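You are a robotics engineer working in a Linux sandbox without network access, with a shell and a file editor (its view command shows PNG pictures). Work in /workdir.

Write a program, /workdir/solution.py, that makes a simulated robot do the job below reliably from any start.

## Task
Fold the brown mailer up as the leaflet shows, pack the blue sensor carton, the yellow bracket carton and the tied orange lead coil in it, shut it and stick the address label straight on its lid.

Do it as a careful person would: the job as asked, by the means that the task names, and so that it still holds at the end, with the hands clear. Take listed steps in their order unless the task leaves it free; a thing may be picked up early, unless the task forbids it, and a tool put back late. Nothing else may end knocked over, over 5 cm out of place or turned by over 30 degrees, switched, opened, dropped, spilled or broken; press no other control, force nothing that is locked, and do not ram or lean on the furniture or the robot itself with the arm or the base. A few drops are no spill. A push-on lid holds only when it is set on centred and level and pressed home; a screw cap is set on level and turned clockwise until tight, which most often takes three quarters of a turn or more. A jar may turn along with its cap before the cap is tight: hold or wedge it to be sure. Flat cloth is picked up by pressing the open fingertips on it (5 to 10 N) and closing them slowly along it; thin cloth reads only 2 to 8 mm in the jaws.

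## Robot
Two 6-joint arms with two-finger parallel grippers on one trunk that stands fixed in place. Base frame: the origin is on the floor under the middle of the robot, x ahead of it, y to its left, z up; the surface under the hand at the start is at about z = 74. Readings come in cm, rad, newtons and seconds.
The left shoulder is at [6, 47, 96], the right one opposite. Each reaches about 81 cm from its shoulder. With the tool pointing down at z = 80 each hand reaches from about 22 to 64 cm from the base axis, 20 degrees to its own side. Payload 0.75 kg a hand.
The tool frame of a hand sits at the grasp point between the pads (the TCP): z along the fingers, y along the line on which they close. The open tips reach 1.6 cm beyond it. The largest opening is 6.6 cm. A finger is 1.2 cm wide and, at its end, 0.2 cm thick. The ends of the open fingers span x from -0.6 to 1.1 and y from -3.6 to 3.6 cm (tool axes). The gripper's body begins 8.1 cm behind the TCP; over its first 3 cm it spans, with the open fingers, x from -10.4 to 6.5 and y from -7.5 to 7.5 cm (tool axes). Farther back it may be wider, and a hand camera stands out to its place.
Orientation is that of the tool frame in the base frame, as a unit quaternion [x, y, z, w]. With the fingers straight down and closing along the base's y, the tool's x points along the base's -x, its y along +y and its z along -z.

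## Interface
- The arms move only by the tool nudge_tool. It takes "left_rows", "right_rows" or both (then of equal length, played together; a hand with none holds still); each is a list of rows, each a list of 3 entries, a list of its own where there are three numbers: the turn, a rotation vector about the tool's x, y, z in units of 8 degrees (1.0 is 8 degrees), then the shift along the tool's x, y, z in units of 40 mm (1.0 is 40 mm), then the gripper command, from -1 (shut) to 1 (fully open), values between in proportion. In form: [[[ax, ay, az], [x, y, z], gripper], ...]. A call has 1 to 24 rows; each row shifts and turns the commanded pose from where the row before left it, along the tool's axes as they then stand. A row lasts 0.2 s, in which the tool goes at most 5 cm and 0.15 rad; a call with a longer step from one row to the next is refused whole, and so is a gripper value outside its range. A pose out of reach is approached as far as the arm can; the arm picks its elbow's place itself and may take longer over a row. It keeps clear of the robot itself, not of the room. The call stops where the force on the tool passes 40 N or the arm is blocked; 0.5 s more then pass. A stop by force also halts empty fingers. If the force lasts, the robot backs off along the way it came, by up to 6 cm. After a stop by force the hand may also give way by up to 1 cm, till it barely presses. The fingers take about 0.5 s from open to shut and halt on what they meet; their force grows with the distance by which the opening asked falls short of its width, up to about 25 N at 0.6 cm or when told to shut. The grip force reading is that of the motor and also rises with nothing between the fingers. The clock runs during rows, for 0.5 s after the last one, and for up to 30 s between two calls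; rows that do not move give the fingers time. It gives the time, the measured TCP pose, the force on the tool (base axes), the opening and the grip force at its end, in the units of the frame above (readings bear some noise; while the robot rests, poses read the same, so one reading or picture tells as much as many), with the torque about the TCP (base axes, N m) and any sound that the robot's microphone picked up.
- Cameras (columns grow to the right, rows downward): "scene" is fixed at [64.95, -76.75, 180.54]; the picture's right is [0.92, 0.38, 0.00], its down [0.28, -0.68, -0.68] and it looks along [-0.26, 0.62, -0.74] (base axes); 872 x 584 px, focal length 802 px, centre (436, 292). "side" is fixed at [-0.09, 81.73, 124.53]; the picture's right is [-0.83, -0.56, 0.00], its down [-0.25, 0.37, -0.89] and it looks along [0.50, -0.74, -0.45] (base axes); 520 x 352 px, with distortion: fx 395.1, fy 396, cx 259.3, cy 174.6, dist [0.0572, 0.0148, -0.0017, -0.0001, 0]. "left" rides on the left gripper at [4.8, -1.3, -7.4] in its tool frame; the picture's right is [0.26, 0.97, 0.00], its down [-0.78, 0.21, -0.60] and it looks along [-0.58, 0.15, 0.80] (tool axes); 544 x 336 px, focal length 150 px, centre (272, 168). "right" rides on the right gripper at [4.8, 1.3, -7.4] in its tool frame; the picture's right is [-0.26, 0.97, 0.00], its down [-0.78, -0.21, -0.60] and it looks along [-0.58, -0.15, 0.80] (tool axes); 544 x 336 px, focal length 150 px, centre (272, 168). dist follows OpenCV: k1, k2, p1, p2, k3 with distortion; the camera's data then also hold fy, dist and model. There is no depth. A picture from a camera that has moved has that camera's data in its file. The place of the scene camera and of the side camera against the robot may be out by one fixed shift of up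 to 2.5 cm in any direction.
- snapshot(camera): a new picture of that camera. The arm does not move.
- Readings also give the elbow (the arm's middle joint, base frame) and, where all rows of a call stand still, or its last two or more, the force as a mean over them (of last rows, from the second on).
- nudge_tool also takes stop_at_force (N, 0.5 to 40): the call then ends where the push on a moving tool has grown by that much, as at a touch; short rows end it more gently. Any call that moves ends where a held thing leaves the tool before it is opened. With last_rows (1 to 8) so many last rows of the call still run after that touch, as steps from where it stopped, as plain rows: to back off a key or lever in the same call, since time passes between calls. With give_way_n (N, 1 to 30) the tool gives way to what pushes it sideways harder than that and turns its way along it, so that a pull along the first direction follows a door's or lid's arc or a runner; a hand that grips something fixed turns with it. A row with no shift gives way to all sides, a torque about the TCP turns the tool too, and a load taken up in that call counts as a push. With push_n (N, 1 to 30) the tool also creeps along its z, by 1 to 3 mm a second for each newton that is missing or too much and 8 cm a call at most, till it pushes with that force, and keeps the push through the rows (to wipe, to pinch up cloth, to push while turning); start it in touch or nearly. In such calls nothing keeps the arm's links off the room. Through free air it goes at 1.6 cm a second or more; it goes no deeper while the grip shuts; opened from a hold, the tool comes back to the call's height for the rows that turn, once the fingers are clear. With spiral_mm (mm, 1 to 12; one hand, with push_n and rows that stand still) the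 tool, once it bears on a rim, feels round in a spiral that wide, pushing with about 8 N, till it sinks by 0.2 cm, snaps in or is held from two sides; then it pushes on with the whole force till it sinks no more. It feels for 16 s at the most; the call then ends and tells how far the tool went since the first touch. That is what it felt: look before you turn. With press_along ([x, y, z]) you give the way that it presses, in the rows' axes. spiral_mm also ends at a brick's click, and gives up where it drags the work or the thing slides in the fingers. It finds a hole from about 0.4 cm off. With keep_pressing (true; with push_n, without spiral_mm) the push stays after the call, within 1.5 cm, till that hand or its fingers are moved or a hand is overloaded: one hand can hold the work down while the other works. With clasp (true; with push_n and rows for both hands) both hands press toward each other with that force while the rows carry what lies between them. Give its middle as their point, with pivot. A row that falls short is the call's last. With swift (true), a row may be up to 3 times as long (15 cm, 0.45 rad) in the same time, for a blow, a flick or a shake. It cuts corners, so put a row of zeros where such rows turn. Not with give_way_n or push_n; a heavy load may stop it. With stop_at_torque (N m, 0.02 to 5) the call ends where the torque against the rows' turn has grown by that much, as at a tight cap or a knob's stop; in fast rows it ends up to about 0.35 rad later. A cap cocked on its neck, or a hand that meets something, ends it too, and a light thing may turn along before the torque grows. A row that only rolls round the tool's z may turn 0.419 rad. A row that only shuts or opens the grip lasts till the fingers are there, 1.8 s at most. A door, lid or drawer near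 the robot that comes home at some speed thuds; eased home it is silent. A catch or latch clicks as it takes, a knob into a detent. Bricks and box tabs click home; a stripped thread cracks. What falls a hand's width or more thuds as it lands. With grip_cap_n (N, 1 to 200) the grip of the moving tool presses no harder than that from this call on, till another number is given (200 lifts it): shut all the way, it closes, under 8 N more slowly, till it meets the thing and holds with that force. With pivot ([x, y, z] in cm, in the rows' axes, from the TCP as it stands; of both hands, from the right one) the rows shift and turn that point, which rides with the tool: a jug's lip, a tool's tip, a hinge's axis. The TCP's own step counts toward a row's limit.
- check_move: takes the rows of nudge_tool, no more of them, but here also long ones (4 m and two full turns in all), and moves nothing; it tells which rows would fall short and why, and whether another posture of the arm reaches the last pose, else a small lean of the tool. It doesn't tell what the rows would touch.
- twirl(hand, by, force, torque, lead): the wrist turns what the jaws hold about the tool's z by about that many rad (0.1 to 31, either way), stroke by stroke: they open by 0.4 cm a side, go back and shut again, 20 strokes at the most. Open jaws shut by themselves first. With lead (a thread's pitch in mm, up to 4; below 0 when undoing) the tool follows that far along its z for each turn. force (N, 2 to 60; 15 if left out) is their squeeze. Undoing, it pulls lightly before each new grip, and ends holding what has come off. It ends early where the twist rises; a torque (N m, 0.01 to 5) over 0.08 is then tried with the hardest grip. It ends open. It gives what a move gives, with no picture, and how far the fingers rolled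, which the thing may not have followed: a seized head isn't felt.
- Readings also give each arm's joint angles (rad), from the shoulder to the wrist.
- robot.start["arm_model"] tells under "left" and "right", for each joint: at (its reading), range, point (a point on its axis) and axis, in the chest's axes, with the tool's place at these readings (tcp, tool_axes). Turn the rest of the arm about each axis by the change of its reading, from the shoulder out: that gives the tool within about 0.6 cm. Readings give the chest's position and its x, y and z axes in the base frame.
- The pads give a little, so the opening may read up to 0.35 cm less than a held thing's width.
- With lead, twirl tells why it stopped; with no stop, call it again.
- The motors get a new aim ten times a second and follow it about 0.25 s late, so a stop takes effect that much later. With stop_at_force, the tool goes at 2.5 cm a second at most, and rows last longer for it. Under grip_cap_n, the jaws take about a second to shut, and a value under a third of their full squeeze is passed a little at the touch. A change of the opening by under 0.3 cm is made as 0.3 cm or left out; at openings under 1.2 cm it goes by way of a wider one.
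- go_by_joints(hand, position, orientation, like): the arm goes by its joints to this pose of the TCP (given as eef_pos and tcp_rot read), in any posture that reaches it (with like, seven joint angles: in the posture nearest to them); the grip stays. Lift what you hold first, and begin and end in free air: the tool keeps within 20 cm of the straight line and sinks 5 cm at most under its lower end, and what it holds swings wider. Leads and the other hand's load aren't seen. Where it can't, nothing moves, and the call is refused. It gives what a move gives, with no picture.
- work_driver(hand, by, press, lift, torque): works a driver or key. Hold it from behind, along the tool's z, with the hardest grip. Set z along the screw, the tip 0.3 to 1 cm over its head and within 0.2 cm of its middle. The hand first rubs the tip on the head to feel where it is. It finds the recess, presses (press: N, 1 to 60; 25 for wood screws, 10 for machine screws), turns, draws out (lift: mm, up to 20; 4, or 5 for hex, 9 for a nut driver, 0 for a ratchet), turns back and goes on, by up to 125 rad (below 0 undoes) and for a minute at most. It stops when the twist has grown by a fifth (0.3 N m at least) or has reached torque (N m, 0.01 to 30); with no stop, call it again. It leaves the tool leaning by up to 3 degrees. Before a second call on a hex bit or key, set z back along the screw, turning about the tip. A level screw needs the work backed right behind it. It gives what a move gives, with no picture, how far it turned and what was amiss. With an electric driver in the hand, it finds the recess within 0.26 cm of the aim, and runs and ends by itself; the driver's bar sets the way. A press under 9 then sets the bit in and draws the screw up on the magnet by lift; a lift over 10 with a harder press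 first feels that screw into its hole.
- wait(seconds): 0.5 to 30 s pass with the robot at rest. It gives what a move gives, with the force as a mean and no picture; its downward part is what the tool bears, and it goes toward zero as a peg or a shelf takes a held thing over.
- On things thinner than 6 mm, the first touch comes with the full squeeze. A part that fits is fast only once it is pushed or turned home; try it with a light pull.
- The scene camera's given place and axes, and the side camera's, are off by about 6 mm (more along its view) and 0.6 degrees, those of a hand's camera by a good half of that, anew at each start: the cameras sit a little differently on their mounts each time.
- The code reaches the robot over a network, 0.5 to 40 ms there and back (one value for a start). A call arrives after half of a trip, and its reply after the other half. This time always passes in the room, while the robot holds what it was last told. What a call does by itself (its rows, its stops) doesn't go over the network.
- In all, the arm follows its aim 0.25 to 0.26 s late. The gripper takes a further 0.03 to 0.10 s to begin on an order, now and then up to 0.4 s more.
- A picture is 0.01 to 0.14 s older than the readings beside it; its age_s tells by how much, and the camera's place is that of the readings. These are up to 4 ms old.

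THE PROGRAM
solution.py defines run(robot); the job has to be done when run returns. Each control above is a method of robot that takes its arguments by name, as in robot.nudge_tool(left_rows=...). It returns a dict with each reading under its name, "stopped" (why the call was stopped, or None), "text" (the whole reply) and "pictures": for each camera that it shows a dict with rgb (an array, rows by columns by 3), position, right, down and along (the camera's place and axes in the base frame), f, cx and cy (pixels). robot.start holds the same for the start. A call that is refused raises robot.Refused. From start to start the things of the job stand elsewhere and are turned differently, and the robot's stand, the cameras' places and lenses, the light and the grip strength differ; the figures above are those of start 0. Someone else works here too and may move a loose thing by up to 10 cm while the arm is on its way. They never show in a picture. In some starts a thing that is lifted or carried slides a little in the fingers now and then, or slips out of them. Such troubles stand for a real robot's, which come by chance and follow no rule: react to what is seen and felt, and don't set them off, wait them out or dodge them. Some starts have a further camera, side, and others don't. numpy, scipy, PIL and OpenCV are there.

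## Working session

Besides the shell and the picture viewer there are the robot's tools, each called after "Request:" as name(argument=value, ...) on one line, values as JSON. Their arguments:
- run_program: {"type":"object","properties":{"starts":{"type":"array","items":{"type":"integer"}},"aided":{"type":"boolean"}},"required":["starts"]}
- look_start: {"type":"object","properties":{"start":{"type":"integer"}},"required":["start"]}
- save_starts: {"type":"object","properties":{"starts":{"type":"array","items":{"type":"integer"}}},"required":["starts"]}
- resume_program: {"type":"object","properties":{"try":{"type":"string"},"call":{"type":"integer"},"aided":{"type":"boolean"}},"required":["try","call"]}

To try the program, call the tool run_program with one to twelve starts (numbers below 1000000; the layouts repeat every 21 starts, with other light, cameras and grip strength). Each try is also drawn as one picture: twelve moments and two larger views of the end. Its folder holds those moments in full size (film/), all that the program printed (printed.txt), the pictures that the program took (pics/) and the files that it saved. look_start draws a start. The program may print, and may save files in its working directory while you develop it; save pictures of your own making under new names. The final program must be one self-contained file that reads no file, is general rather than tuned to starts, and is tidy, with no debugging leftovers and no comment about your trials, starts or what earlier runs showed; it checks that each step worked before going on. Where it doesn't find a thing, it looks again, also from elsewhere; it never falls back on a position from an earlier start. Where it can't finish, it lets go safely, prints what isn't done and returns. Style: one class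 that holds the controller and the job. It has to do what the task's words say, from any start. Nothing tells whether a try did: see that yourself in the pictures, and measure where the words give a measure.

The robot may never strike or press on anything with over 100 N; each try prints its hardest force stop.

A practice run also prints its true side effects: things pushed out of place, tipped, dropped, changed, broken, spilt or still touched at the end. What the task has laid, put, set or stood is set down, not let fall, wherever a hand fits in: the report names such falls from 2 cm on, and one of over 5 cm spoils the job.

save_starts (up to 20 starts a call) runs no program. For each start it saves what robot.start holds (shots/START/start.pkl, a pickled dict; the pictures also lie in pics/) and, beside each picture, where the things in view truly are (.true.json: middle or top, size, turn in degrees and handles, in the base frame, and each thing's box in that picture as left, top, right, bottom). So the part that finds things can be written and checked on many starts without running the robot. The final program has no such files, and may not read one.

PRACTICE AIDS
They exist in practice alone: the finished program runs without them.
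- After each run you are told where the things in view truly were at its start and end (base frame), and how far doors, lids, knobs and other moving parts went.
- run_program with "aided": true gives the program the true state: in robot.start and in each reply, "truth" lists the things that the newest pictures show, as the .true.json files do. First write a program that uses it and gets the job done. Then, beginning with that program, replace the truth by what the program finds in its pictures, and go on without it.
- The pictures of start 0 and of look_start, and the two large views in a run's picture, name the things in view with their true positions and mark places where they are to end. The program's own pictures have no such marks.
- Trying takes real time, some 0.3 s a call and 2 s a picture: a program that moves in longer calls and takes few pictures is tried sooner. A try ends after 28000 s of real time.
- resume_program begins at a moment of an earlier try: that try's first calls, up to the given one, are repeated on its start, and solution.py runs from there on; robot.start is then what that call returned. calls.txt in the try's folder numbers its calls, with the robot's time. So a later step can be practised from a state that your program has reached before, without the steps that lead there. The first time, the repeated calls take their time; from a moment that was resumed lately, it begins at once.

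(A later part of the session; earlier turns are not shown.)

View /workdir/v/s.png

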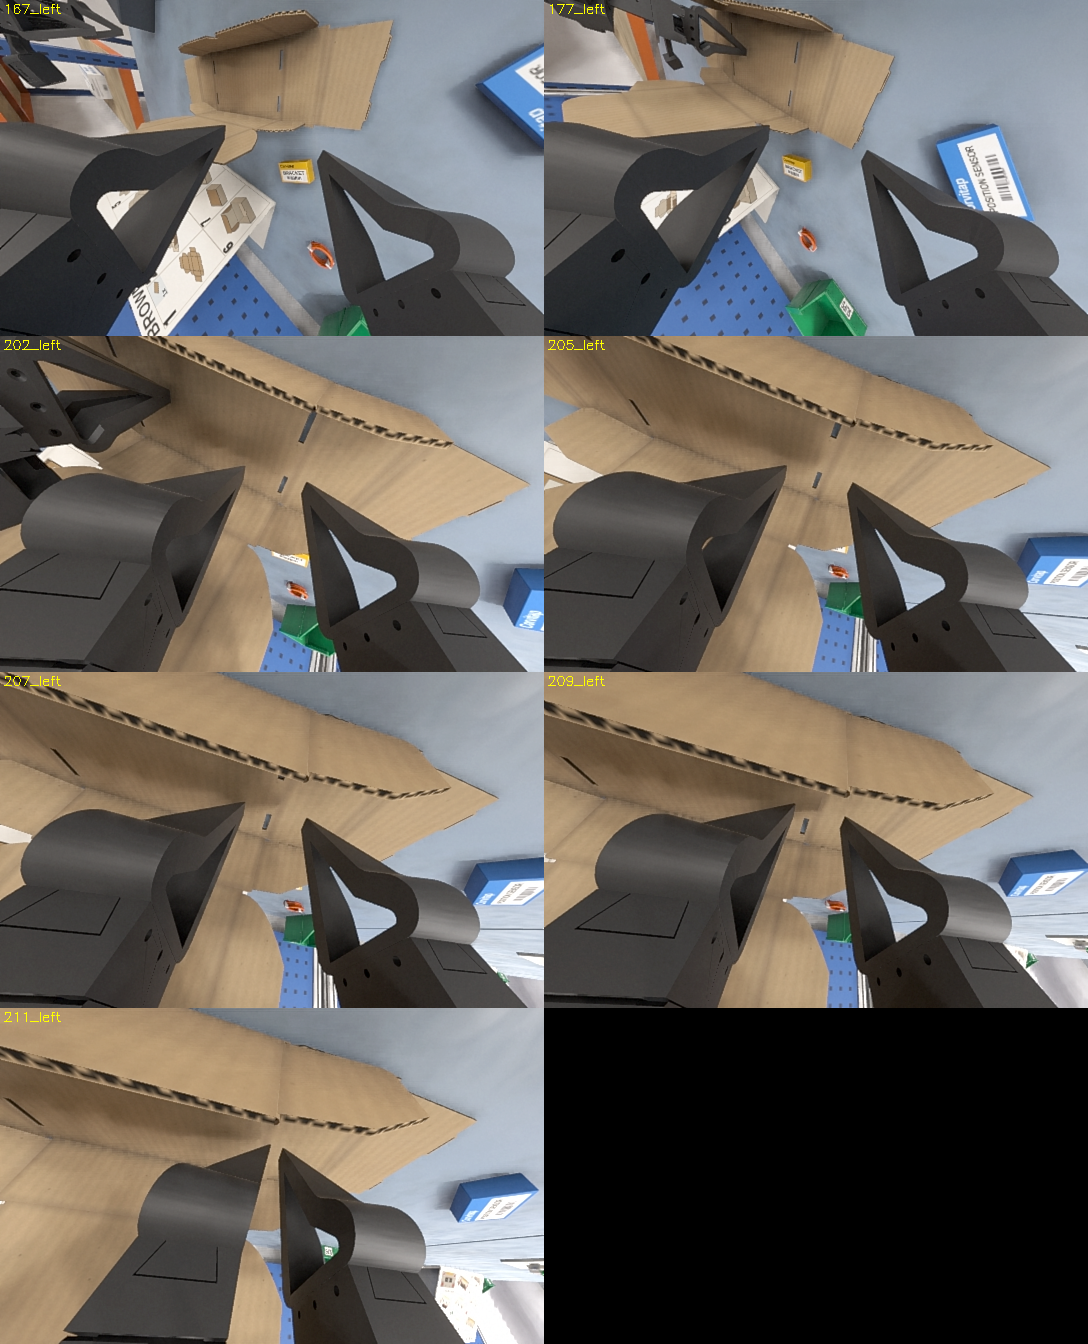

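```bash
cd /workdir/src; wc -l *.py; cat p0.py p1.py
```

```text
   58 dev.py
   50 dry.py
    8 mk.py
    9 off.py
  143 p0.py
  152 p1.py
  231 p2.py
  188 p3.py
    7 reach.py
   11 rec.py
   26 t1.py
    7 t2.py
    8 t3.py
   15 t4.py
   21 t5.py
   20 tips.py
   11 x1.py
   31 x2.py
    6 x3.py
   39 x4.py
 1041 total
"""Fold a die-cut mailer, pack it, shut it and label it, with two arms and their hand cameras.

Lengths are in cm, forces in N, and angles in degrees unless they are joint readings or estimator
states. The job is written in the mailer's frame: origin under the middle of its floor, u to the
right, v toward the lid, z up. A hand, like a side of the mailer, is -1 (left) or +1 (right).
"""
import cv2
import numpy as np
from scipy.ndimage import map_coordinates
from scipy.spatial.transform import Rotation

LEFT, RIGHT = -1, 1
NAME = {LEFT: 'left', RIGHT: 'right'}
U, V, UP = np.eye(3)
BENCH_Z = 74.0

# Arm: shoulders, links, joint ranges (rad) and joint stiffness (N m / rad).
SHOULDER = {LEFT: np.array([6., 47., 96.]), RIGHT: np.array([6., -47., 96.])}
UPPER_ARM, FOREARM, WRIST = np.array([5.955, 0., 30.]), 30., 19.97
JOINT_LOW = np.array([-3.0, -1.78, .07, -3.0, .15, -3.0])
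JOINT_HIGH = np.array([3.0, 1.19, 3.07, 3.0, 2.16, 3.0])
STIFFNESS = np.array([43., 265., 227., 78., 37., 10.4])
OPEN, TIP = 6.6, 1.6

# An open fingertip's corner (tool axes); in the left camera, the two borders that leave it and their normals (px).
FINGER_CORNER = np.array([.85, 3.36, TIP])
FINGER_BORDERS = {-1: [[(-30, 3), (-.1, -1)], [(-.8, 13), (1, .06)]], 1: [[(27, 14), (.46, -.89)], [(-5, 11), (-.91, -.42)]]}

# Die-cut: for each panel its parent, a point on its crease, the crease's axis and its outline.
CARD = .3
PANELS = {
    'floor': (None, None, None, [(-9.32, -5.65), (9.32, -5.65), (9.32, 5.65), (-9.32, 5.65)]),
    'front': ('floor', (0, -5.65), -U, [(-9, -11.36), (-1, -11.36), (-.7, -10.65), (0, -10.35), (.7, -10.65),
                                        (1, -11.36), (9, -11.36), (9, -5.65), (-9, -5.65)]),
    'back': ('floor', (0, 5.65), U, [(-9, 5.65), (9, 5.65), (9, 11.45), (-9, 11.45)]),
    'lid': ('back', (0, 11.45), U, [(-8.2, 11.45), (8.2, 11.45), (8.2, 22.42), (-8.2, 22.42)]),
    'tuck': ('lid', (0, 22.42), U, [(-7.7, 22.42), (7.7, 22.42), (7.7, 26), (7.3, 27.1), (6.1, 27.7),
                                    (-6.1, 27.7), (-7.3, 27.1), (-7.7, 26)]),
}
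SIDE_PANELS = {
    'front ear': ('front', 9, [(9, -11.2), (11.6, -11), (14, -9.6), (14, -6.3), (13.7, -5.9), (9, -5.9)]),
    'back ear': ('back', 9, [(9, 5.9), (13.7, 5.9), (14, 6.3), (14, 9.6), (11.6, 11), (9, 11.2)]),
    'outer': ('floor', 9.32, [(9.32, -5.65), (15.13, -5.65), (15.13, 5.65), (9.32, 5.65)]),
    'ridge': ('outer', 15.13, [(15.13, -5.35), (15.81, -5.35), (15.81, 5.35), (15.13, 5.35)]),
    'inner': ('ridge', 15.81, [(15.81, -5.35), (21.25, -5.05), (21.25, -4), (21.65, -3.8), (21.65, -2.2),
                               (21.25, -2), (21.25, 2), (21.65, 2.2), (21.65, 3.8), (21.25, 4), (21.25, 5.05),
                               (15.81, 5.35)]),
    'wing': ('lid', 8.2, [(8.2, 11.5), (9.6, 12), (10.75, 13), (11.9, 14.5), (13, 16.3), (13, 19.9), (8.2, 21.8)]),
}
PANELS.update({(name, s): ((parent, s) if parent in SIDE_PANELS else parent, (s * crease, 0), -s * V,
                           [(s * u, v) for u, v in outline[::s]])
               for s in NAME for name, (parent, crease, outline) in SIDE_PANELS.items()})

# While a wall is cranked over by an ear: the wall's angles, and the ear's that keep the hand off the bench.
EAR_PATH = {1: ((0, 20, 60, 90, 120, 170), (78, 60, 25, -5, -45, -78)),
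            -1: ((0, 20, 40, 70, 90, 150, 170), (88, 88, 75, 22, 2, -45, -47))}

# Rolling a side wall over: u and z of the inner fingertip and of the outer one, and the tool's pitch.
ROLL_PATH = ((13.8, 8.2, 15.9, 5.9, 0), (11.3, 9.1, 15, 4.2, 0), (9.6, 9.1, 12.5, 4, 0), (8.1, 9, 10.7, 4.2, 0),
             (7, 8.8, 9.5, 4.3, 0), (6.1, 7.2, 9.5, 4.3, 4), (5.6, 5.4, 9.6, 4, 15), (5.6, 4.4, 10, 3.6, 20), (5.9, 3.4, 10, 3, 20), (6.6, 2.6, 9.9, 2.5, 20), (8.7, 2.4, 9.4, 2.4, 20))

# Estimator state: per hand 6 joint offsets, 3 of base shift and 6 of camera mount; then a twist of
# the camera that holds for one picture only, the mailer's x, y and yaw, and its crease angles.
HAND_STATE = {LEFT: np.arange(15), RIGHT: np.arange(15, 30)}
WOBBLE, PLACE = np.arange(30, 36), np.arange(36, 39)
CREASE = {name: 38 + i for i, name in enumerate(PANELS) if i}
HAND_SPREAD = [.035] * 6 + [.5] * 3 + [.3] * 3 + [.007] * 3
WOBBLE_SPREAD = [.1] * 3 + [.005] * 3


def unit(v):
    return np.asarray(v, float) / np.linalg.norm(v)


def spin(axis, rad=1.):
    """The matrix of a turn by the rotation vector axis * rad."""
    return cv2.Rodrigues(np.asarray(axis, float) * rad)[0]


def turn(axis, degrees):
    return spin(axis, np.radians(degrees))


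def wrap(rad):
    return (rad + np.pi) % (2 * np.pi) - np.pi


def tool(camera_side, lean=0., toward=0.):
    """Tool axes: fingers down with the camera at that bearing, then the tips leant toward a bearing."""
    return turn(turn(UP, toward) @ -V, lean) @ turn(UP, camera_side) @ np.diag([1., -1., -1.])


def inward(hand, lean, camera_side=-90., toward=180., pitch=0.):
    """Tool axes for a hand that leans in from its own side and pitches its tips toward the lid.

    The bearings are the right hand's, and are mirrored for the left.
    """
    return turn(turn(UP, 90 + hand * (toward - 90)) @ -V, lean) @ turn(U, pitch) @ tool(90 + hand * (camera_side - 90))


def forward(hand, q):
    """TCP, tool axes, and each joint's axis and a point on it."""
    point, frame, axes, points = SHOULDER[hand], np.eye(3), [], []
    links = (0 * UP, UPPER_ARM, FOREARM * UP, 0 * UP, 0 * UP, WRIST * UP)
    for angle, axis, link in zip(q, (UP, V, V, UP, V, UP), links):
        axes.append(frame @ axis)
        points.append(point)
        frame = frame @ spin(axis, angle)
        point = point + frame @ link
    return point, frame, np.array(axes), np.array(points)


def inverse(hand, point, frame):
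    """Joint angles for a TCP pose, elbow up; beyond reach, those of the stretched arm."""
    wrist = point - WRIST * frame[:, 2] - SHOULDER[hand]
    out, far, upper = np.hypot(*wrist[:2]), np.linalg.norm(wrist), np.linalg.norm(UPPER_ARM)
    waist = np.arctan2(wrist[1], wrist[0])
    first = np.arctan2(out, wrist[2]) - np.arccos(min((upper ** 2 + far ** 2 - FOREARM ** 2) / (2 * upper * far), 1))
    second = np.arctan2(out - upper * np.sin(first), wrist[2] - upper * np.cos(first)) % (2 * np.pi)
    shoulder = first - np.arctan2(UPPER_ARM[0], UPPER_ARM[2])
    rest = (spin(UP, waist) @ spin(V, second)).T @ frame
    return np.array([waist, shoulder, second - shoulder, np.arctan2(rest[1, 2], rest[0, 2]),
                     np.arccos(np.clip(rest[2, 2], -1, 1)), np.arctan2(rest[2, 1], -rest[2, 0])])


class MailerJob:
    """The arms' controller, the estimator of the mailer's state, and the job itself."""

    def __init__(self, robot):
        self.robot, self.last = robot, robot.start
        self.state = np.zeros(39 + len(CREASE))
        self.cover = np.diag(np.square(HAND_SPREAD * 2 + WOBBLE_SPREAD + [0.] * (3 + len(CREASE))) + 1e-6)
        self.command, self.aim, self.gap, self.force, self.heading, self.lag, self.mount = ({} for _ in range(7))
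        for hand in NAME:
            point, frame = self.command[hand] = self.reading(hand)
            place, axes = self.stated_camera(self.last['pictures'][NAME[hand]])
            self.mount[hand] = frame.T @ (place - point), frame.T @ axes
            self.aim[hand], self.force[hand] = self.joints(hand), np.zeros(3)
            self.gap[hand] = min(self.opening(hand), OPEN)
            self.heading[hand], self.lag[hand] = np.zeros(6), np.zeros((2, 6))
        self.cast = {}
        self.tips = []  #D
        self.bench_edge = 33.

    # ------------------------------------------------------------------ arms

    def reading(self, hand):
        return (np.array(self.last[NAME[hand] + '_eef_pos'], float),
                Rotation.from_quat(self.last[NAME[hand] + '_tcp_rot']).as_matrix())

    def joints(self, hand):
        return inverse(hand, *self.reading(hand))

    def opening(self, hand):
        return self.last[NAME[hand] + '_finger_gap']

    def mailer_frame(self, state=None):
        x, y, yaw = (self.state if state is None else state)[PLACE]
        return np.array([x, y, BENCH_Z]), spin(UP, yaw)

    def local(self, point):
        origin, axes = self.mailer_frame()
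        return (np.asarray(point, float) - origin) @ axes

    def world(self, point):
        origin, axes = self.mailer_frame()
        return origin + np.asarray(point, float) @ axes.T

    def pose(self, hand, q=None):
        """The calibrated TCP pose in the mailer's frame, as read or at the joint readings q."""
        error = self.state[HAND_STATE[hand]]
        point, frame = forward(hand, (self.joints(hand) if q is None else q) + error[:6])[:2]
        return self.local(point + error[6:9]), self.mailer_frame()[1].T @ frame

    def solve(self, hand, point, frame):
        """The joint readings for a TCP pose in the mailer's frame, or None where it is out of reach."""
        error = self.state[HAND_STATE[hand]]
        q = inverse(hand, self.world(point) - error[6:9], self.mailer_frame()[1] @ frame)
        reached = q[2] > .25 and (q - error[:6] > JOINT_LOW).all() and (q - error[:6] < JOINT_HIGH).all()
        return q - error[:6] if reached else None

    def tip(self, hand, finger=0):
        """Where a fingertip (+1 or -1 along the tool's y, 0 between the two) is."""
        point, frame = self.pose(hand)
        return point + frame @ [0, finger * self.opening(hand) / 2, TIP]

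    def felt(self, hand):
        return np.array(self.last[NAME[hand] + '_force']) @ self.mailer_frame()[1]

    def settle(self, hand):
        """Plan on from where the hand is, not from where it was sent."""
        self.aim[hand] = self.joints(hand)

    def swing_and_roll(self, hand, point, frame):
        """The tool's lean as a rotation vector, and its roll, unwrapped about the wrist's middle."""
        axis = np.cross(frame[:, 2], UP)
        swing = axis / (np.linalg.norm(axis) + 1e-9) * np.arccos(np.clip(-frame[2, 2], -1, 1))
        side = spin(swing).T @ frame[:, 0]
        home = self.local(SHOULDER[hand]) - (point - WRIST * frame[:, 2])
        middle = np.arctan2(home[1], home[0])
        return np.r_[swing, middle + wrap(np.arctan2(side[1], side[0]) - middle)]

    def trace(self, hand, ways, step):
        """Cut way points into rows of (joint readings, opening, force).

        A way point may give: p, the place of a fingertip; finger, which one; R, the tool's axes; gap;
        F, the force to bear on the work; step, the longest step; rows, the least number of rows.
        """
        rows = [(self.aim[hand], self.gap[hand], self.force[hand])]
        for way in ways:
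            q, gap, force = rows[-1]
            point, frame = self.pose(hand, q)
            lever = np.array([0, way.get('finger', 0) / 2, 0])
            start = point + frame @ (lever * gap + TIP * UP)
            end, end_frame = np.array(way.get('p', start), float), way.get('R', frame)
            end_gap, end_force = way.get('gap', gap), np.array(way.get('F', force), float)
            attitude = self.swing_and_roll(hand, start, frame)
            change = self.swing_and_roll(hand, end, end_frame) - attitude
            if np.trace(frame.T @ end_frame) > 2.7:
                change[3] = wrap(change[3])
            count = int(np.ceil(max(way.get('rows', 1), np.linalg.norm(end - start) / way.get('step', step),
                                    np.linalg.norm(change) / .125, abs(end_gap - gap) / 1.7)))
            for t in np.arange(1, count + 1) / count:
                *swing, roll = attitude + t * change
                frame, width = spin(swing) @ tool(np.degrees(roll)), gap + t * (end_gap - gap)
                q = self.solve(hand, start + t * (end - start) - frame @ (lever * width + TIP * UP), frame)
                if q is None or np.abs(q - rows[-1][0]).max() > 1:
                    self.log('unreachable', hand, way, t, rows[-1][0])  #D
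                    raise RuntimeError(f'the {NAME[hand]} hand cannot reach where it has to')
                rows.append((q, width, force + t * (end_force - force)))
        return rows[1:]

    @staticmethod
    def friction(hand, q, torque):
        """How far (rad) each joint trails its command; it grows with the load on the joint."""
        reach = forward(hand, q)[1][:2, 2] @ [np.cos(q[0]), np.sin(q[0])]
        elbow = 3.45 * np.sin(q[1] + q[2]) + .72 * reach
        shoulder = elbow + 5.7 * np.sin(q[1]) + 1.14 * np.cos(q[1])
        return np.array([5.5, .2 + 2 * abs(shoulder - torque[1]), 6 + .8 * abs(elbow - torque[2]), 2, 2.2, 5]) / 1000

    def compensate(self, hand, rows):
        """The poses to command so that the soft joints follow the rows and bear their forces."""
        mark, run, poses = self.joints(hand), np.zeros(6), [(*self.command[hand], 0)]
        for q, gap, force in rows:
            moved = np.abs(q - mark) > .001
            heading = np.where(moved, np.sign(q - mark), self.heading[hand])
            run = run * (heading == self.heading[hand]) + np.abs(q - mark) * moved
            mark, self.heading[hand] = np.where(moved, q, mark), heading
            point, _, axes, points = forward(hand, q)
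            torque = np.cross(axes, point - points) @ self.mailer_frame()[1] @ force / 100
            learnt = (self.lag[hand][0] * (1 + heading) + self.lag[hand][1] * (1 - heading)) / 2
            lead = learnt + heading * self.friction(hand, q, torque) + torque / STIFFNESS
            poses.append((*forward(hand, q + lead)[:2], gap))
        return poses, run

    def move(self, ways, step=3., free=True, **options):
        """Move one hand or both, {hand: way points}; in free air the joints' lag is learnt. True if not stopped."""
        traces = {hand: self.trace(hand, way if isinstance(way, list) else [way], step) for hand, way in ways.items()}
        count = max(map(len, traces.values()))
        poses, runs, rows, sent = {}, {}, {hand: [] for hand in ways}, {hand: [] for hand in ways}
        for hand, trace in traces.items():
            poses[hand], runs[hand] = self.compensate(hand, [trace[((i + 1) * len(trace) - 1) // count] for i in range(count)])
            self.aim[hand], self.gap[hand], self.force[hand] = trace[-1]
        for i in range(count):
            steps = {hand: (p[i + 1][0] - p[i][0], Rotation.from_matrix(p[i][1].T @ p[i + 1][1]).as_rotvec())
                     for hand, p in poses.items()}
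            parts = 1 + int(max(max(np.linalg.norm(a) / 4.8, np.linalg.norm(b) / .145) for a, b in steps.values()))
            for hand, (shift, twist) in steps.items():
                point, frame, _ = poses[hand][i]
                grip = float(np.clip(2 * poses[hand][i + 1][2] / OPEN - 1, -1, 1))
                for _ in range(parts):
                    rows[hand].append([(np.degrees(twist) / 8 / parts).tolist(), (shift @ frame / 4 / parts).tolist(), grip])
                    point, frame = point + shift / parts, frame @ spin(twist / parts)
                    sent[hand].append((point, frame))
        for i in range(0, len(rows[hand]), 24):
            self.last = self.robot.nudge_tool(**{NAME[h] + '_rows': r[i:i + 24] for h, r in rows.items()}, **options)
            self.heard()  #D
            if self.last['stopped'] or any('reach' in key for key in self.last):
                self.log('!!!', self.last['stopped'], [(k, v) for k, v in self.last.items() if 'reach' in k])  #D
                for hand in ways:
                    self.command[hand], self.force[hand] = self.reading(hand), np.zeros(3)
                    self.settle(hand)
                return False
            self.command.update({hand: sent[hand][i:i + 24][-1] for hand in ways})
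        for hand in ways:
            gentle = np.linalg.norm(poses[hand][-1][0] - poses[hand][-2][0]) < 1.4
            if free and gentle and not self.force[hand].any():
                miss = np.clip(self.aim[hand] - self.joints(hand), -.01, .01) * (runs[hand] > .01)
                self.lag[hand] += miss * (.45 + .15 * np.outer([1, -1], self.heading[hand]))
        return True

    def go(self, hand, p=None, R=None, free=True, **way):
        """Move one hand to one way point."""
        way.update({key: value for key, value in (('p', p), ('R', R)) if value is not None})
        return self.move({hand: way}, free=free)
```

```bash
cd /workdir/src; cat p2.py p3.py
```

```text
    # ------------------------------------------------------------------ seeing the mailer

    @staticmethod
    def stated_camera(picture):
        a, _, b = np.linalg.svd(np.array([picture['right'], picture['down'], picture['along']], float).T)
        return np.array(picture['position'], float), a @ b

    def snap(self, hand):
        """A hand camera's picture, with its joint readings and its warmth (red over blue) against the bench's."""
        view = dict(self.robot.snapshot(camera=NAME[hand])['pictures'][NAME[hand]])
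        return self.prepare(hand, view)

    def prepare(self, hand, view):
        place, axes = self.stated_camera(view)
        frame = axes @ self.mount[hand][1].T
        view['hand'], view['q'] = hand, inverse(hand, place - frame @ self.mount[hand][0], frame)
        red, green, blue = np.log(cv2.GaussianBlur(view['rgb'].astype('f4'), (0, 0), .8) + 12).transpose(2, 0, 1)
        warm, view['green'], view['light'] = red - blue, green - (red + blue) / 2, green
        if hand not in self.cast:
            bench = (warm < -.03) & (warm > -.45) & (green > 4.5)
            self.cast[hand] = np.median(warm[bench]) + .2, np.median(green[bench])
        view['warm'], view['light'] = warm - self.cast[hand][0], green - self.cast[hand][1]
        return view

    def camera(self, view, state):
        """The calibrated place and axes of a view's camera, and the twist that each of its states gives it."""
        hand = view['hand']
        error, wobble = state[HAND_STATE[hand]], state[WOBBLE]
        point, frame, axes, points = forward(hand, view['q'] + error[:6])
        place = point + error[6:9] + frame @ (self.mount[hand][0] + error[9:12]) + wobble[:3]
        sight = spin(wobble[3:]) @ frame @ spin(error[12:]) @ self.mount[hand][1]
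        none, base = np.zeros((3, 3)), np.eye(3)
        twists = np.block([[axes, np.cross(points + error[6:9], axes)], [none, base], [none, frame.T],
                           [frame.T, np.cross(place, frame.T)], [none, base], [base, np.cross(place, base)]])
        return place, sight, twists

    def project(self, view, points, state=None):
        """Pixels and depths of points given in the base frame."""
        place, sight, _ = self.camera(view, self.state if state is None else state)
        seen = (points - place) @ sight
        return seen[..., :2] / np.maximum(seen[..., 2:], .5) * view['f'] + [view['cx'] - .5, view['cy'] - .5], seen[..., 2]

    def on_plane(self, view, pixels, height=0.):
        """Where the rays of pixels meet a level plane at that height over the bench (base frame)."""
        place, sight, _ = self.camera(view, self.state)
        flat = (np.asarray(pixels, float) - [view['cx'] - .5, view['cy'] - .5]) / view['f']
        rays = np.concatenate([flat, np.ones_like(flat[..., :1])], -1) @ sight.T
        return place + rays * (BENCH_Z + height - place[2]) / np.minimum(rays[..., 2:], -1e-3)

    def panels(self, state):
        """For each panel the turn and shift that take its flat outline to the base frame."""
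        origin, axes = self.mailer_frame(state)
        placed = {'floor': (axes, origin + UP * CARD / 2)}
        for name, index in CREASE.items():
            parent, crease, axis, _ = PANELS[name]
            frame, shift = placed[parent]
            own = frame @ spin(axis, state[index])
            placed[name] = own, shift + (frame - own)[:, :2] @ crease
        return placed

    def angle(self, name):
        return np.degrees(self.state[CREASE[name]])

    def on_panel(self, name, u, v, off=0.):
        """A point of a panel, given in the flat blank, as it stands now (mailer's frame)."""
        frame, shift = self.panels(self.state)[name]
        return self.local(frame @ [u, v, off] + shift)

    def expect(self, angles=(), spread=15., shift=0., yaw=0.):
        """Tell the estimator which creases have been worked, and how far the mailer may have slid."""
        for name, angle in dict(angles).items():
            self.state[CREASE[name]] = np.radians(angle)
            self.cover[CREASE[name]] = self.cover[:, CREASE[name]] = 0
            self.cover[CREASE[name], CREASE[name]] = np.radians(spread) ** 2
        self.cover[PLACE, PLACE] += np.square([shift, shift, np.radians(yaw)])

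    def silhouette(self, view, state, scale=1):
        place, sight, _ = self.camera(view, state)
        mask = np.zeros(np.array(view['warm'].shape) // scale, 'u1')
        for name, (frame, shift) in self.panels(state).items():
            seen = (np.array(PANELS[name][3]) @ frame[:, :2].T + shift - place) @ sight
            if seen[:, 2].max() > 2:
                pixels = seen[:, :2] / np.maximum(seen[:, 2:], 1) * view['f'] + [view['cx'], view['cy']]
                cv2.fillPoly(mask, [np.round((pixels / scale - .5) * 8).astype('i4')], 1, shift=3)
        return mask

    def card_votes(self, view):
        """Per pixel: +1 for card, -1 for what cannot hide card, 0 for the robot and the room's floor."""
        warm, light = view['warm'], view['light']
        card = (warm > .17) & (warm < .95) & (np.abs(view['green'] - .05) < .13)
        other = ((warm < -.1) & (light > -.8)) | (light > .2)
        rows, columns = np.indices(warm.shape)
        bench = self.on_plane(view, np.dstack([columns, rows]))[..., 0] > self.bench_edge + 1
        return np.where(card, 1. * bench, -1. * other).astype('f4')

    def align(self, view, state):
        """Coarse search: vary the uncertain states until the silhouette covers the most card."""
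        votes = cv2.resize(self.card_votes(view), None, fx=.5, fy=.5, interpolation=cv2.INTER_AREA)
        spread = np.sqrt(np.diag(self.cover))
        slack = np.sqrt(np.diag(self.cover)[HAND_STATE[view['hand']][3]])
        spread[PLACE] = np.hypot(spread[PLACE], np.array([70, 70, 1.5]) * slack * (slack > .025))
        loose = [i for i in PLACE if spread[i] > (.02 if i == PLACE[2] else .3)] + [i for i in CREASE.values() if spread[i] > .08]

        def merit(trial):
            return (votes[self.silhouette(view, trial, 2) > 0].sum()
                    - 2 * np.square((trial - self.state)[loose] / spread[loose]).sum())

        best = merit(state)
        for reach in (1., .5, .25, .25, .12):
            for index in loose:
                for trial in state + np.outer(np.array([-3, -2, -1, 1, 2, 3]) * reach * spread[index], np.arange(len(state)) == index):
                    gain = merit(trial)
                    if gain > best:
                        best, state = gain, trial
        return state

    def rim(self, state):
        """Points along all panels' edges, their outward normals, their panels' normals, and the creases that move them."""
        points, normals, faces, moved = [], [], [], []
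        for name, (frame, shift) in self.panels(state).items():
            chain, outline = np.zeros(len(state), bool), np.array(PANELS[name][3], float)
            while name in CREASE:
                chain[CREASE[name]], name = True, PANELS[name][0]
            for a, b in zip(outline, np.roll(outline, -1, 0)):
                length = np.linalg.norm(b - a)
                if length > 1.2:
                    along = np.arange(.3, length - .29, .4)[:, None] / length
                    points.append((a + (b - a) * along) @ frame[:, :2].T + shift)
                    normals += [frame @ [b[1] - a[1], a[0] - b[0], 0] / length] * len(along)
                    faces += [frame[:, 2]] * len(along)
                    moved += [chain] * len(along)
        return np.vstack(points), np.array(normals), np.array(faces), np.array(moved)

    def edges(self, view, state, reach):
        """Match the model's silhouette to the picture's: the misses (px) and their gradients over the state."""
        place, sight, twists = self.camera(view, state)
        points, normals, faces, moved = self.rim(state)
        to_eye = place - points
        facing = np.sign((to_eye * faces).sum(1)) * np.where((to_eye * normals).sum(1) > 0, 0, 1)
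        points = points + faces * facing[:, None] * CARD / 2
        pixels, depth = self.project(view, points, state)
        along = self.project(view, points + .05 * np.cross(faces, normals), state)[0] - pixels
        out = along[:, ::-1] * [1, -1] / (np.linalg.norm(along, axis=1)[:, None] + 1e-9)
        out *= np.sign((out * (self.project(view, points + .05 * normals, state)[0] - pixels)).sum(1))[:, None]
        mask = self.silhouette(view, state)

        def read(image, offsets, order=1):
            at = pixels[:, None] + out[:, None] * offsets[..., None]
            return map_coordinates(image, [at[..., 1], at[..., 0]], order=order, cval=np.nan if order else 1)

        offsets = np.arange(-reach - 1, reach + 1.01, .25)
        profile = read(view['warm'], offsets)
        drop = np.nan_to_num(profile[:, :-8] - profile[:, 8:])
        miss = offsets[4:-4][drop.argmax(1)]
        beyond = miss[:, None] + 2.5
        warm, light = read(view['warm'], beyond)[:, 0], read(view['light'], beyond)[:, 0]
        wanted = (depth > 3) & ~read(mask, np.array([2.5, 4.5]), 0).any(1)
        found = (wanted & (drop.max(1) > .12) & (read(view['warm'], beyond - 5)[:, 0] > .12)
                 & (((warm < -.06) & (light > -.9)) | ((light > .1) & (warm < .2))))
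        seen = (points - place) @ sight
        pull = np.c_[out, -(out * seen[:, :2]).sum(1) / np.maximum(depth, 1)] @ sight.T * (view['f'] / np.maximum(depth, 1))[:, None]
        wrench = np.c_[np.cross(points, pull), pull]
        gradient = np.zeros((len(points), len(state)))
        gradient[:, np.r_[HAND_STATE[view['hand']], WOBBLE]] = -wrench @ twists.T
        gradient[:, PLACE] = np.c_[pull[:, :2], np.cross(points - self.mailer_frame(state)[0], pull)[:, 2]]
        placed = self.panels(state)
        for name, index in CREASE.items():
            frame, shift = placed[name]
            axis, point = frame @ PANELS[name][2], frame[:, :2] @ PANELS[name][1] + shift
            gradient[:, index] = wrench @ np.r_[axis, np.cross(point, axis)] * moved[:, index]
        self.dbg = pixels[wanted], (pixels + out * miss[:, None])[found]  #D
        return miss[found], gradient[found]

    def absorb(self, view):
        """Update the estimate from one view (an iterated Kalman step). False, and no change, if it does not fit."""
        self.state[WOBBLE], self.cover[WOBBLE], self.cover[:, WOBBLE] = 0, 0, 0
        self.cover[WOBBLE, WOBBLE] = np.square(WOBBLE_SPREAD)
        prior, state = np.linalg.inv(self.cover), self.align(view, self.state.copy())
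        for reach in (12, 8, 6, 4, 3, 2, 2):
            miss, gradient = self.edges(view, state, reach)
            if len(miss) < 25:
                self.seen(view, state, miss, False)  #D
                return False
            change = np.zeros(len(state))
            for _ in range(5):
                weight = 1 / (1 + np.square((miss - gradient @ change) / max(.6, reach / 4)))
                information = prior + gradient.T * weight @ gradient
                change = np.linalg.solve(information, gradient.T * weight @ miss + prior @ (self.state - state))
            state = state + change
        votes = self.card_votes(view)[self.silhouette(view, state) > 0]
        fits = np.median(np.abs(miss)) < .7 and (votes < 0).sum() < .08 * (votes > 0).sum()
        self.seen(view, state, miss, fits)  #D
        if fits:
            self.state, self.cover = state, np.linalg.inv(information)
        return fits

    def sight_fingertips(self, view):
        """Pin the camera's mount by the corners of the open fingers, where they stand out clearly."""
        hand = view['hand']
        place, sight, twists = self.camera(view, self.state)
        error = self.state[HAND_STATE[hand]]
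        point, frame = forward(hand, view['q'] + error[:6])[:2]
        shifts = np.mgrid[-13:13.1:.5, -13:13.1:.5].reshape(2, -1).T
        for side, borders in FINGER_BORDERS.items():
            corner = point + error[6:9] + frame @ (FINGER_CORNER * [1, -hand * side, 1])
            contrast = []
            for along, out in np.array(borders) * [-hand, 1]:
                line = (self.project(view, corner)[0] + shifts)[:, None] + np.linspace(.1, 1, 10)[:, None] * along
                bright, dark = (map_coordinates(view['light'], (line + k * out).T[::-1], order=1) for k in (1, -1))
                contrast.append(np.maximum(bright - dark, 0).mean(0))
            best = np.prod(contrast, 0).argmax()
            if min(c[best] for c in contrast) > .3:
                seen = (corner - place) @ sight
                pull = np.c_[np.eye(2), -seen[:2] / seen[2]] @ sight.T * view['f'] / seen[2]
                gradient = np.zeros((2, len(self.state)))
                gradient[:, HAND_STATE[hand][9:]] = -np.c_[np.cross(corner, pull), pull] @ twists[9:15].T
                self.tips.append((hand, side, self.project(view, corner)[0] + shifts[best], corner))  #D
                gain = self.cover @ gradient.T @ np.linalg.inv(gradient @ self.cover @ gradient.T + np.eye(2) * .5)
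                self.state, self.cover = self.state + gain @ shifts[best], self.cover - gain @ gradient @ self.cover
                place, sight, twists = self.camera(view, self.state)
                error = self.state[HAND_STATE[hand]]
                point, frame = forward(hand, view['q'] + error[:6])[:2]

    def look(self, *hands):
        return sum([self.absorb(self.snap(hand)) for hand in hands])

    @staticmethod
    def gaze(target, distance, frame):
        """A way point from which the hand's camera has the target in the clear part of its picture."""
        return dict(p=np.asarray(target, float) - frame @ [3.5, 0, distance], R=frame, gap=OPEN, F=[0, 0, 0])

    # ------------------------------------------------------------------ basic skills

    def calibrate(self):
        """Look at the flat blank from several postures, to learn where the hands truly are."""
        for u, v, distance, side, lean in ((13, 6, 20, 90, 5), (14, 8, 20, 0, 10), (6, 8, 16, -90, 25), (2, 0, 20, -90, 45)):
            self.move({hand: self.gaze([hand * u, v, 0], distance, inward(hand, lean, side)) for hand in NAME})
            for hand in NAME:
                view = self.snap(hand)
                self.sight_fingertips(view)
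                self.absorb(view)

    def land(self, hand, p, finger=0):
        """Lower a fingertip from just above p until something bears it."""
        for depth in (.4, .8, 1.2, 1.6):
            self.go(hand, np.subtract(p, depth * UP), finger=finger, step=.4, free=False)
            if self.tip(hand, finger)[2] > p[2] - depth + .2:
                break
        self.rep('land', hand, finger=finger)  #D
        self.settle(hand)

    def hold(self, hand, u, v, frame, gap, force=22.):
        """Pin the card to the bench with the fingertips."""
        self.move({hand: [dict(p=[u, v, max(self.tip(hand)[2], 7)], R=frame, gap=gap), dict(p=[u, v, 2.5]),
                          dict(p=[u, v, 1], step=.8)]})
        self.land(hand, [u, v, CARD])
        self.go(hand, F=-force * UP, rows=2)

    def rise(self, *hands, height=9.):
        """Ease off, and draw the tools back along themselves to that height."""
        ways = {}
        for hand in hands:
            self.settle(hand)
            tip, along = self.tip(hand), self.pose(hand)[1][:, 2]
            ways[hand] = [dict(F=[0, 0, 0], rows=2), dict(p=tip + along * min((height - tip[2]) / min(along[2], -.5), 0))]
        self.move(ways)

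    def glide(self, hand, spot, frame, gap):
        """Bring the outer fingertip inward just over the bench until the card's edge at that spot stops it."""
        out, spot = hand * U, np.array([*spot, 0.])
        way = dict(finger=-hand, gap=gap, R=frame)
        self.move({hand: [dict(way, p=spot + 2.4 * out + 4 * UP), dict(way, p=spot + 2.4 * out + .7 * UP, step=1.2)]})
        self.land(hand, spot + 2.4 * out, -hand)
        spot[2], correction = self.tip(hand, -hand)[2], np.zeros(3)
        for ahead, height in ((2., .3), (1.4, .18), (.8, .08), (-.7, -.03)):
            goal = spot + ahead * out + height * UP
            self.go(hand, goal + correction, finger=-hand, step=.5, free=False)
            correction += (goal - self.tip(hand, -hand)) * [0, 1, 1]
            self.rep('glide', hand, finger=-hand)  #D
        self.settle(hand)
        return self.tip(hand, -hand)[2] < spot[2] + .2

    def poke(self, hand, length, top, force=7.):
        """Raise a flat flap by its free edge: push toward its crease and carry the edge up by friction."""
        out, hold = hand * U, self.force[-hand] * UP
        hinge = self.tip(hand, -hand) - length * out
        for _ in range(4):
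            self.settle(hand)
            arm = self.tip(hand, -hand) - hinge
            now, radius = np.arctan2(arm[2], arm @ out), np.hypot(arm[2], arm @ out)
            self.log('   lever %.0f r %.1f' % (np.degrees(now), radius), self.tip(hand, -hand), self.felt(hand).round())  #D
            if now > top - .2 or radius < length - .9:
                break
            ways = [dict(F=-force * out - 2 * UP, rows=2)] if now < .05 else []
            for angle in np.linspace(now, min(now + .5, top), 6)[1:]:
                ray, round_ = np.cos(angle) * out + np.sin(angle) * UP, np.cos(angle) * UP - np.sin(angle) * out
                ways.append(dict(p=hinge + radius * ray, finger=-hand, F=1.5 * round_ - force * ray))
            self.move({hand: ways, -hand: [dict(F=hold + .6 * force * out, rows=2), dict(rows=len(ways) - 1)]}, free=False)
        self.settle(hand)
        self.move({hand: [dict(F=[0, 0, 0], rows=2), dict(p=hinge + (length + 1.3) * out + 2.5 * UP, finger=-hand, step=1.5)],
                   -hand: [dict(F=hold, rows=2), dict(rows=2)]}, free=False)
        return hinge

    def from_base(self, way):
        """A way point given in the base frame, with z above the bench, in the mailer's frame."""
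        axes = self.mailer_frame()[1]
        return {key: self.local(np.add(value, BENCH_Z * UP)) if key == 'p' else axes.T @ value if key in 'RF' else value
                for key, value in way.items()}

    def drag(self, x, y, spots):
        """One stroke: slide and turn the blank toward its working place under a fingertip of each hand."""
        origin, axes = self.mailer_frame()
        swing = np.clip(wrap(-np.pi / 2 - self.state[PLACE[2]]), -1.1, 1.1)
        pivot, goal = self.world(4 * V), np.array([x + 4, y, BENCH_Z])
        arms = self.world(spots) - pivot
        paths = np.array([pivot + arms] + [goal + arms @ spin(UP, a).T for a in np.linspace(0, swing, 5)]) - BENCH_Z * UP
        nearest = max(self.bench_edge + 3, 25)
        cost = 5 * np.maximum(nearest - paths[..., 0].min(0), 0) + np.maximum(paths[..., 0].max(0) - 45, 0)
        chosen = {hand: ((-hand * paths[..., 1]).min(0) - cost - .1 * np.abs(paths[-1, :, 0] - x)).argmax() for hand in NAME}
        frames = {hand: axes.T @ tool(180, 6, hand * 105) for hand in NAME}
        self.move({hand: dict(p=spots[chosen[hand]] + 8 * UP, R=frames[hand], gap=0) for hand in NAME})
        for hand in NAME:
            self.hold(hand, *spots[chosen[hand]][:2], frames[hand], 0, 7)
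        ways = {}
        for hand in NAME:
            path = paths[:, chosen[hand]] + self.tip(hand)[2] * UP
            ways[hand] = [self.from_base(dict(p=a + (b - a) * t, F=-7 * UP + 2.5 * unit(b - a + 1e-6) - hand * V))
                          for a, b, parts in zip(path, path[1:], [1 + int(np.linalg.norm(goal - pivot) / 1.5)] + [1 + int(3 * abs(swing))] * 4)
                          for t in np.arange(1, parts + 1) / parts if np.linalg.norm(b - a) > .1 or b is not path[-1]]
        self.move(ways, step=4, free=False)
        self.rep('dragged', LEFT, RIGHT)  #D
        self.rise(*NAME)
        self.state[PLACE] = [*(goal - spin(UP, swing) @ axes @ (4 * V))[:2], self.state[PLACE[2]] + swing]
        self.expect(shift=.7 + .08 * np.linalg.norm(goal - pivot) + abs(swing), yaw=2 + 5 * abs(swing))

    def inspect(self, hand, target, lean=40., distance=13.):
        self.move({hand: self.gaze(target, distance, inward(hand, lean))})
        return self.look(hand)

    # ------------------------------------------------------------------ walls and ears

    def pinch_ear(self, end):
        """Stand the left ear of the front (-1) or back (+1) wall up and pinch it. The ear's angle, or None."""
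        if not self.glide(LEFT, (-14, end * 7.9), inward(LEFT, 20), 3.5):
            return None
        root = self.poke(LEFT, 5, .92)[0]
        lean, pitch = (12, -35) if end > 0 else (2, 45)
        under = [dict(p=[root - out, end * 7.9, z], R=inward(LEFT, tilt, pitch=t * pitch), finger=1)
                 for out, z, tilt, t in ((6, .55, 42, 0), (4.4, .55, 42, 0), (3.2, 1.1, 42, 0), (2, 2, 25, 0),
                                         (1, 2.6, lean + 4, .2), (.2 + 2.8 * np.tan(np.radians(lean)), 2.8, lean, 1))]
        self.move({LEFT: under + [dict(gap=0, finger=1, rows=4), dict(rows=2)]}, step=1, free=False)
        self.rep('pinch', LEFT)  #D
        self.peek('pinched')  #D
        self.settle(LEFT)
        return 90 - lean if self.opening(LEFT) > .08 else None

    def crank_wall(self, end, ear, x):
        """Fold a wall over onto the floor by its pinched ear, so that it springs back upright; halfway, slide to x."""
        hinge, root = np.array([0, end * 5.65, CARD / 2]), np.array([-9, 0, CARD / 2])
        tip, frame = self.tip(LEFT), self.pose(LEFT)[1]
        slide = self.local([x, *self.world(0 * UP)[1:]])

        def bent(angle, slid=1.):
            own = turn(V, np.interp(angle, *EAR_PATH[end]) - ear)
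            wall = turn(U, end * angle)
            return dict(p=hinge + wall @ (root + own @ (tip - root) - hinge) + .2 * UP + slid * slide, R=wall @ own @ frame)

        self.rise(RIGHT, height=5)
        self.hold(RIGHT, 18.5, -1, inward(RIGHT, 15, 90), 0, 9)
        self.move({LEFT: [bent(a, 0) for a in range(5, 61, 5)]}, free=False)
        if np.linalg.norm(slide) > .5:
            self.move({LEFT: bent(60), RIGHT: dict(p=self.tip(RIGHT) + slide, F=2.5 * unit(slide) - 8 * UP)}, step=1.2, free=False)
            self.go(RIGHT, F=-10 * UP)
        arc = [bent(a) for a in range(65, 166, 5)]
        self.move({LEFT: arc + [dict(rows=2)]}, free=False)
        self.rep('cranked', LEFT)  #D
        self.peek('cranked')  #D
        self.last = self.robot.wait(seconds=25)
        self.peek('dwelt')  #D
        self.move({LEFT: arc[-2:6:-1] + [dict(gap=2.5, rows=3), dict(p=arc[7]['p'] - 8 * arc[7]['R'][:, 2])]}, free=False)
        self.state[PLACE[0]] = x

    def fold_ear(self, hand, end):
        """Push an ear in round its upright crease, far enough that it springs back to nearly square."""
        wall = turn(U, end * self.angle('back' if end > 0 else 'front'))

        def beside(radius, angle, height):
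            a = np.radians(angle)
            return end * 5.65 * V + wall @ [hand * (9 + radius * np.cos(a)), end * height, radius * np.sin(a)] + CARD / 2 * UP

        frame = inward(hand, 52, -105, 168 if end > 0 else 180)
        self.move({hand: [dict(p=[hand * 16.5, end * 11.5, 7.5], R=frame, gap=0), dict(p=beside(6.8, -55, 3), step=2)]})
        arc = [beside(*way) for way in ((4.3, -42, 3), (3.5, -15, 3.2), (3.3, 15, 3.1), (3.4, 40, 2.9), (3.6, 65, 2.7), (3.8, 90, 2.5),
                                        (4, 112, 2.3), (4.2, 132, 2.1), (4.3, 148, 1.9))]
        self.move({hand: [dict(p=p, rows=2) for p in arc]}, free=False)
        self.rep('ear', hand)  #D
        self.peek('ear')  #D
        self.move({hand: [dict(p=beside(4, 115, 1.8)), dict(p=beside(4, 60, 1.8)), dict(p=[hand * 17, end * 3, 5])]}, step=2, free=False)

    def roll_wall(self, hand):
        """Lift a side flap, roll its inner wall over the ears and squeeze the double wall until its tabs are home."""
        if not self.glide(hand, (hand * 21.25, -.3), inward(hand, 20), 3.5):
            return False
        shift = hand * self.poke(hand, 5.44, 1.3)[0] - 15.81
        self.log('   shift', shift)  #D
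        self.peek('poked')  #D
        self.move({hand: [dict(p=[hand * u, -.3, z], R=inward(hand, 35), gap=0)
                          for u, z in ((23.5, .3), (18.6, .4), (18, 2.8), (16.6, 5.6))]}, step=1.2, free=False)
        ways = [dict(p=[hand * u, -.3, z], R=inward(hand, np.degrees(np.arctan2(z - low, out - u)), pitch=pitch),
                     gap=min(np.hypot(z - low, out - u), OPEN), finger=hand) for u, z, out, low, pitch in ROLL_PATH]
        for w in ways:  #D
            if w is ways[7]:  #D
                self.rise(-hand, height=12)  #D
            self.move({hand: w}, step=1, free=False)  #D
            self.rep('roll', hand, finger=hand)  #D
            self.peek('roll', NAME[hand] if w['p'][2] < 7 else 'scene')  #D
            assert self.opening(hand) < w['gap'] + .8  #D
        return True
```

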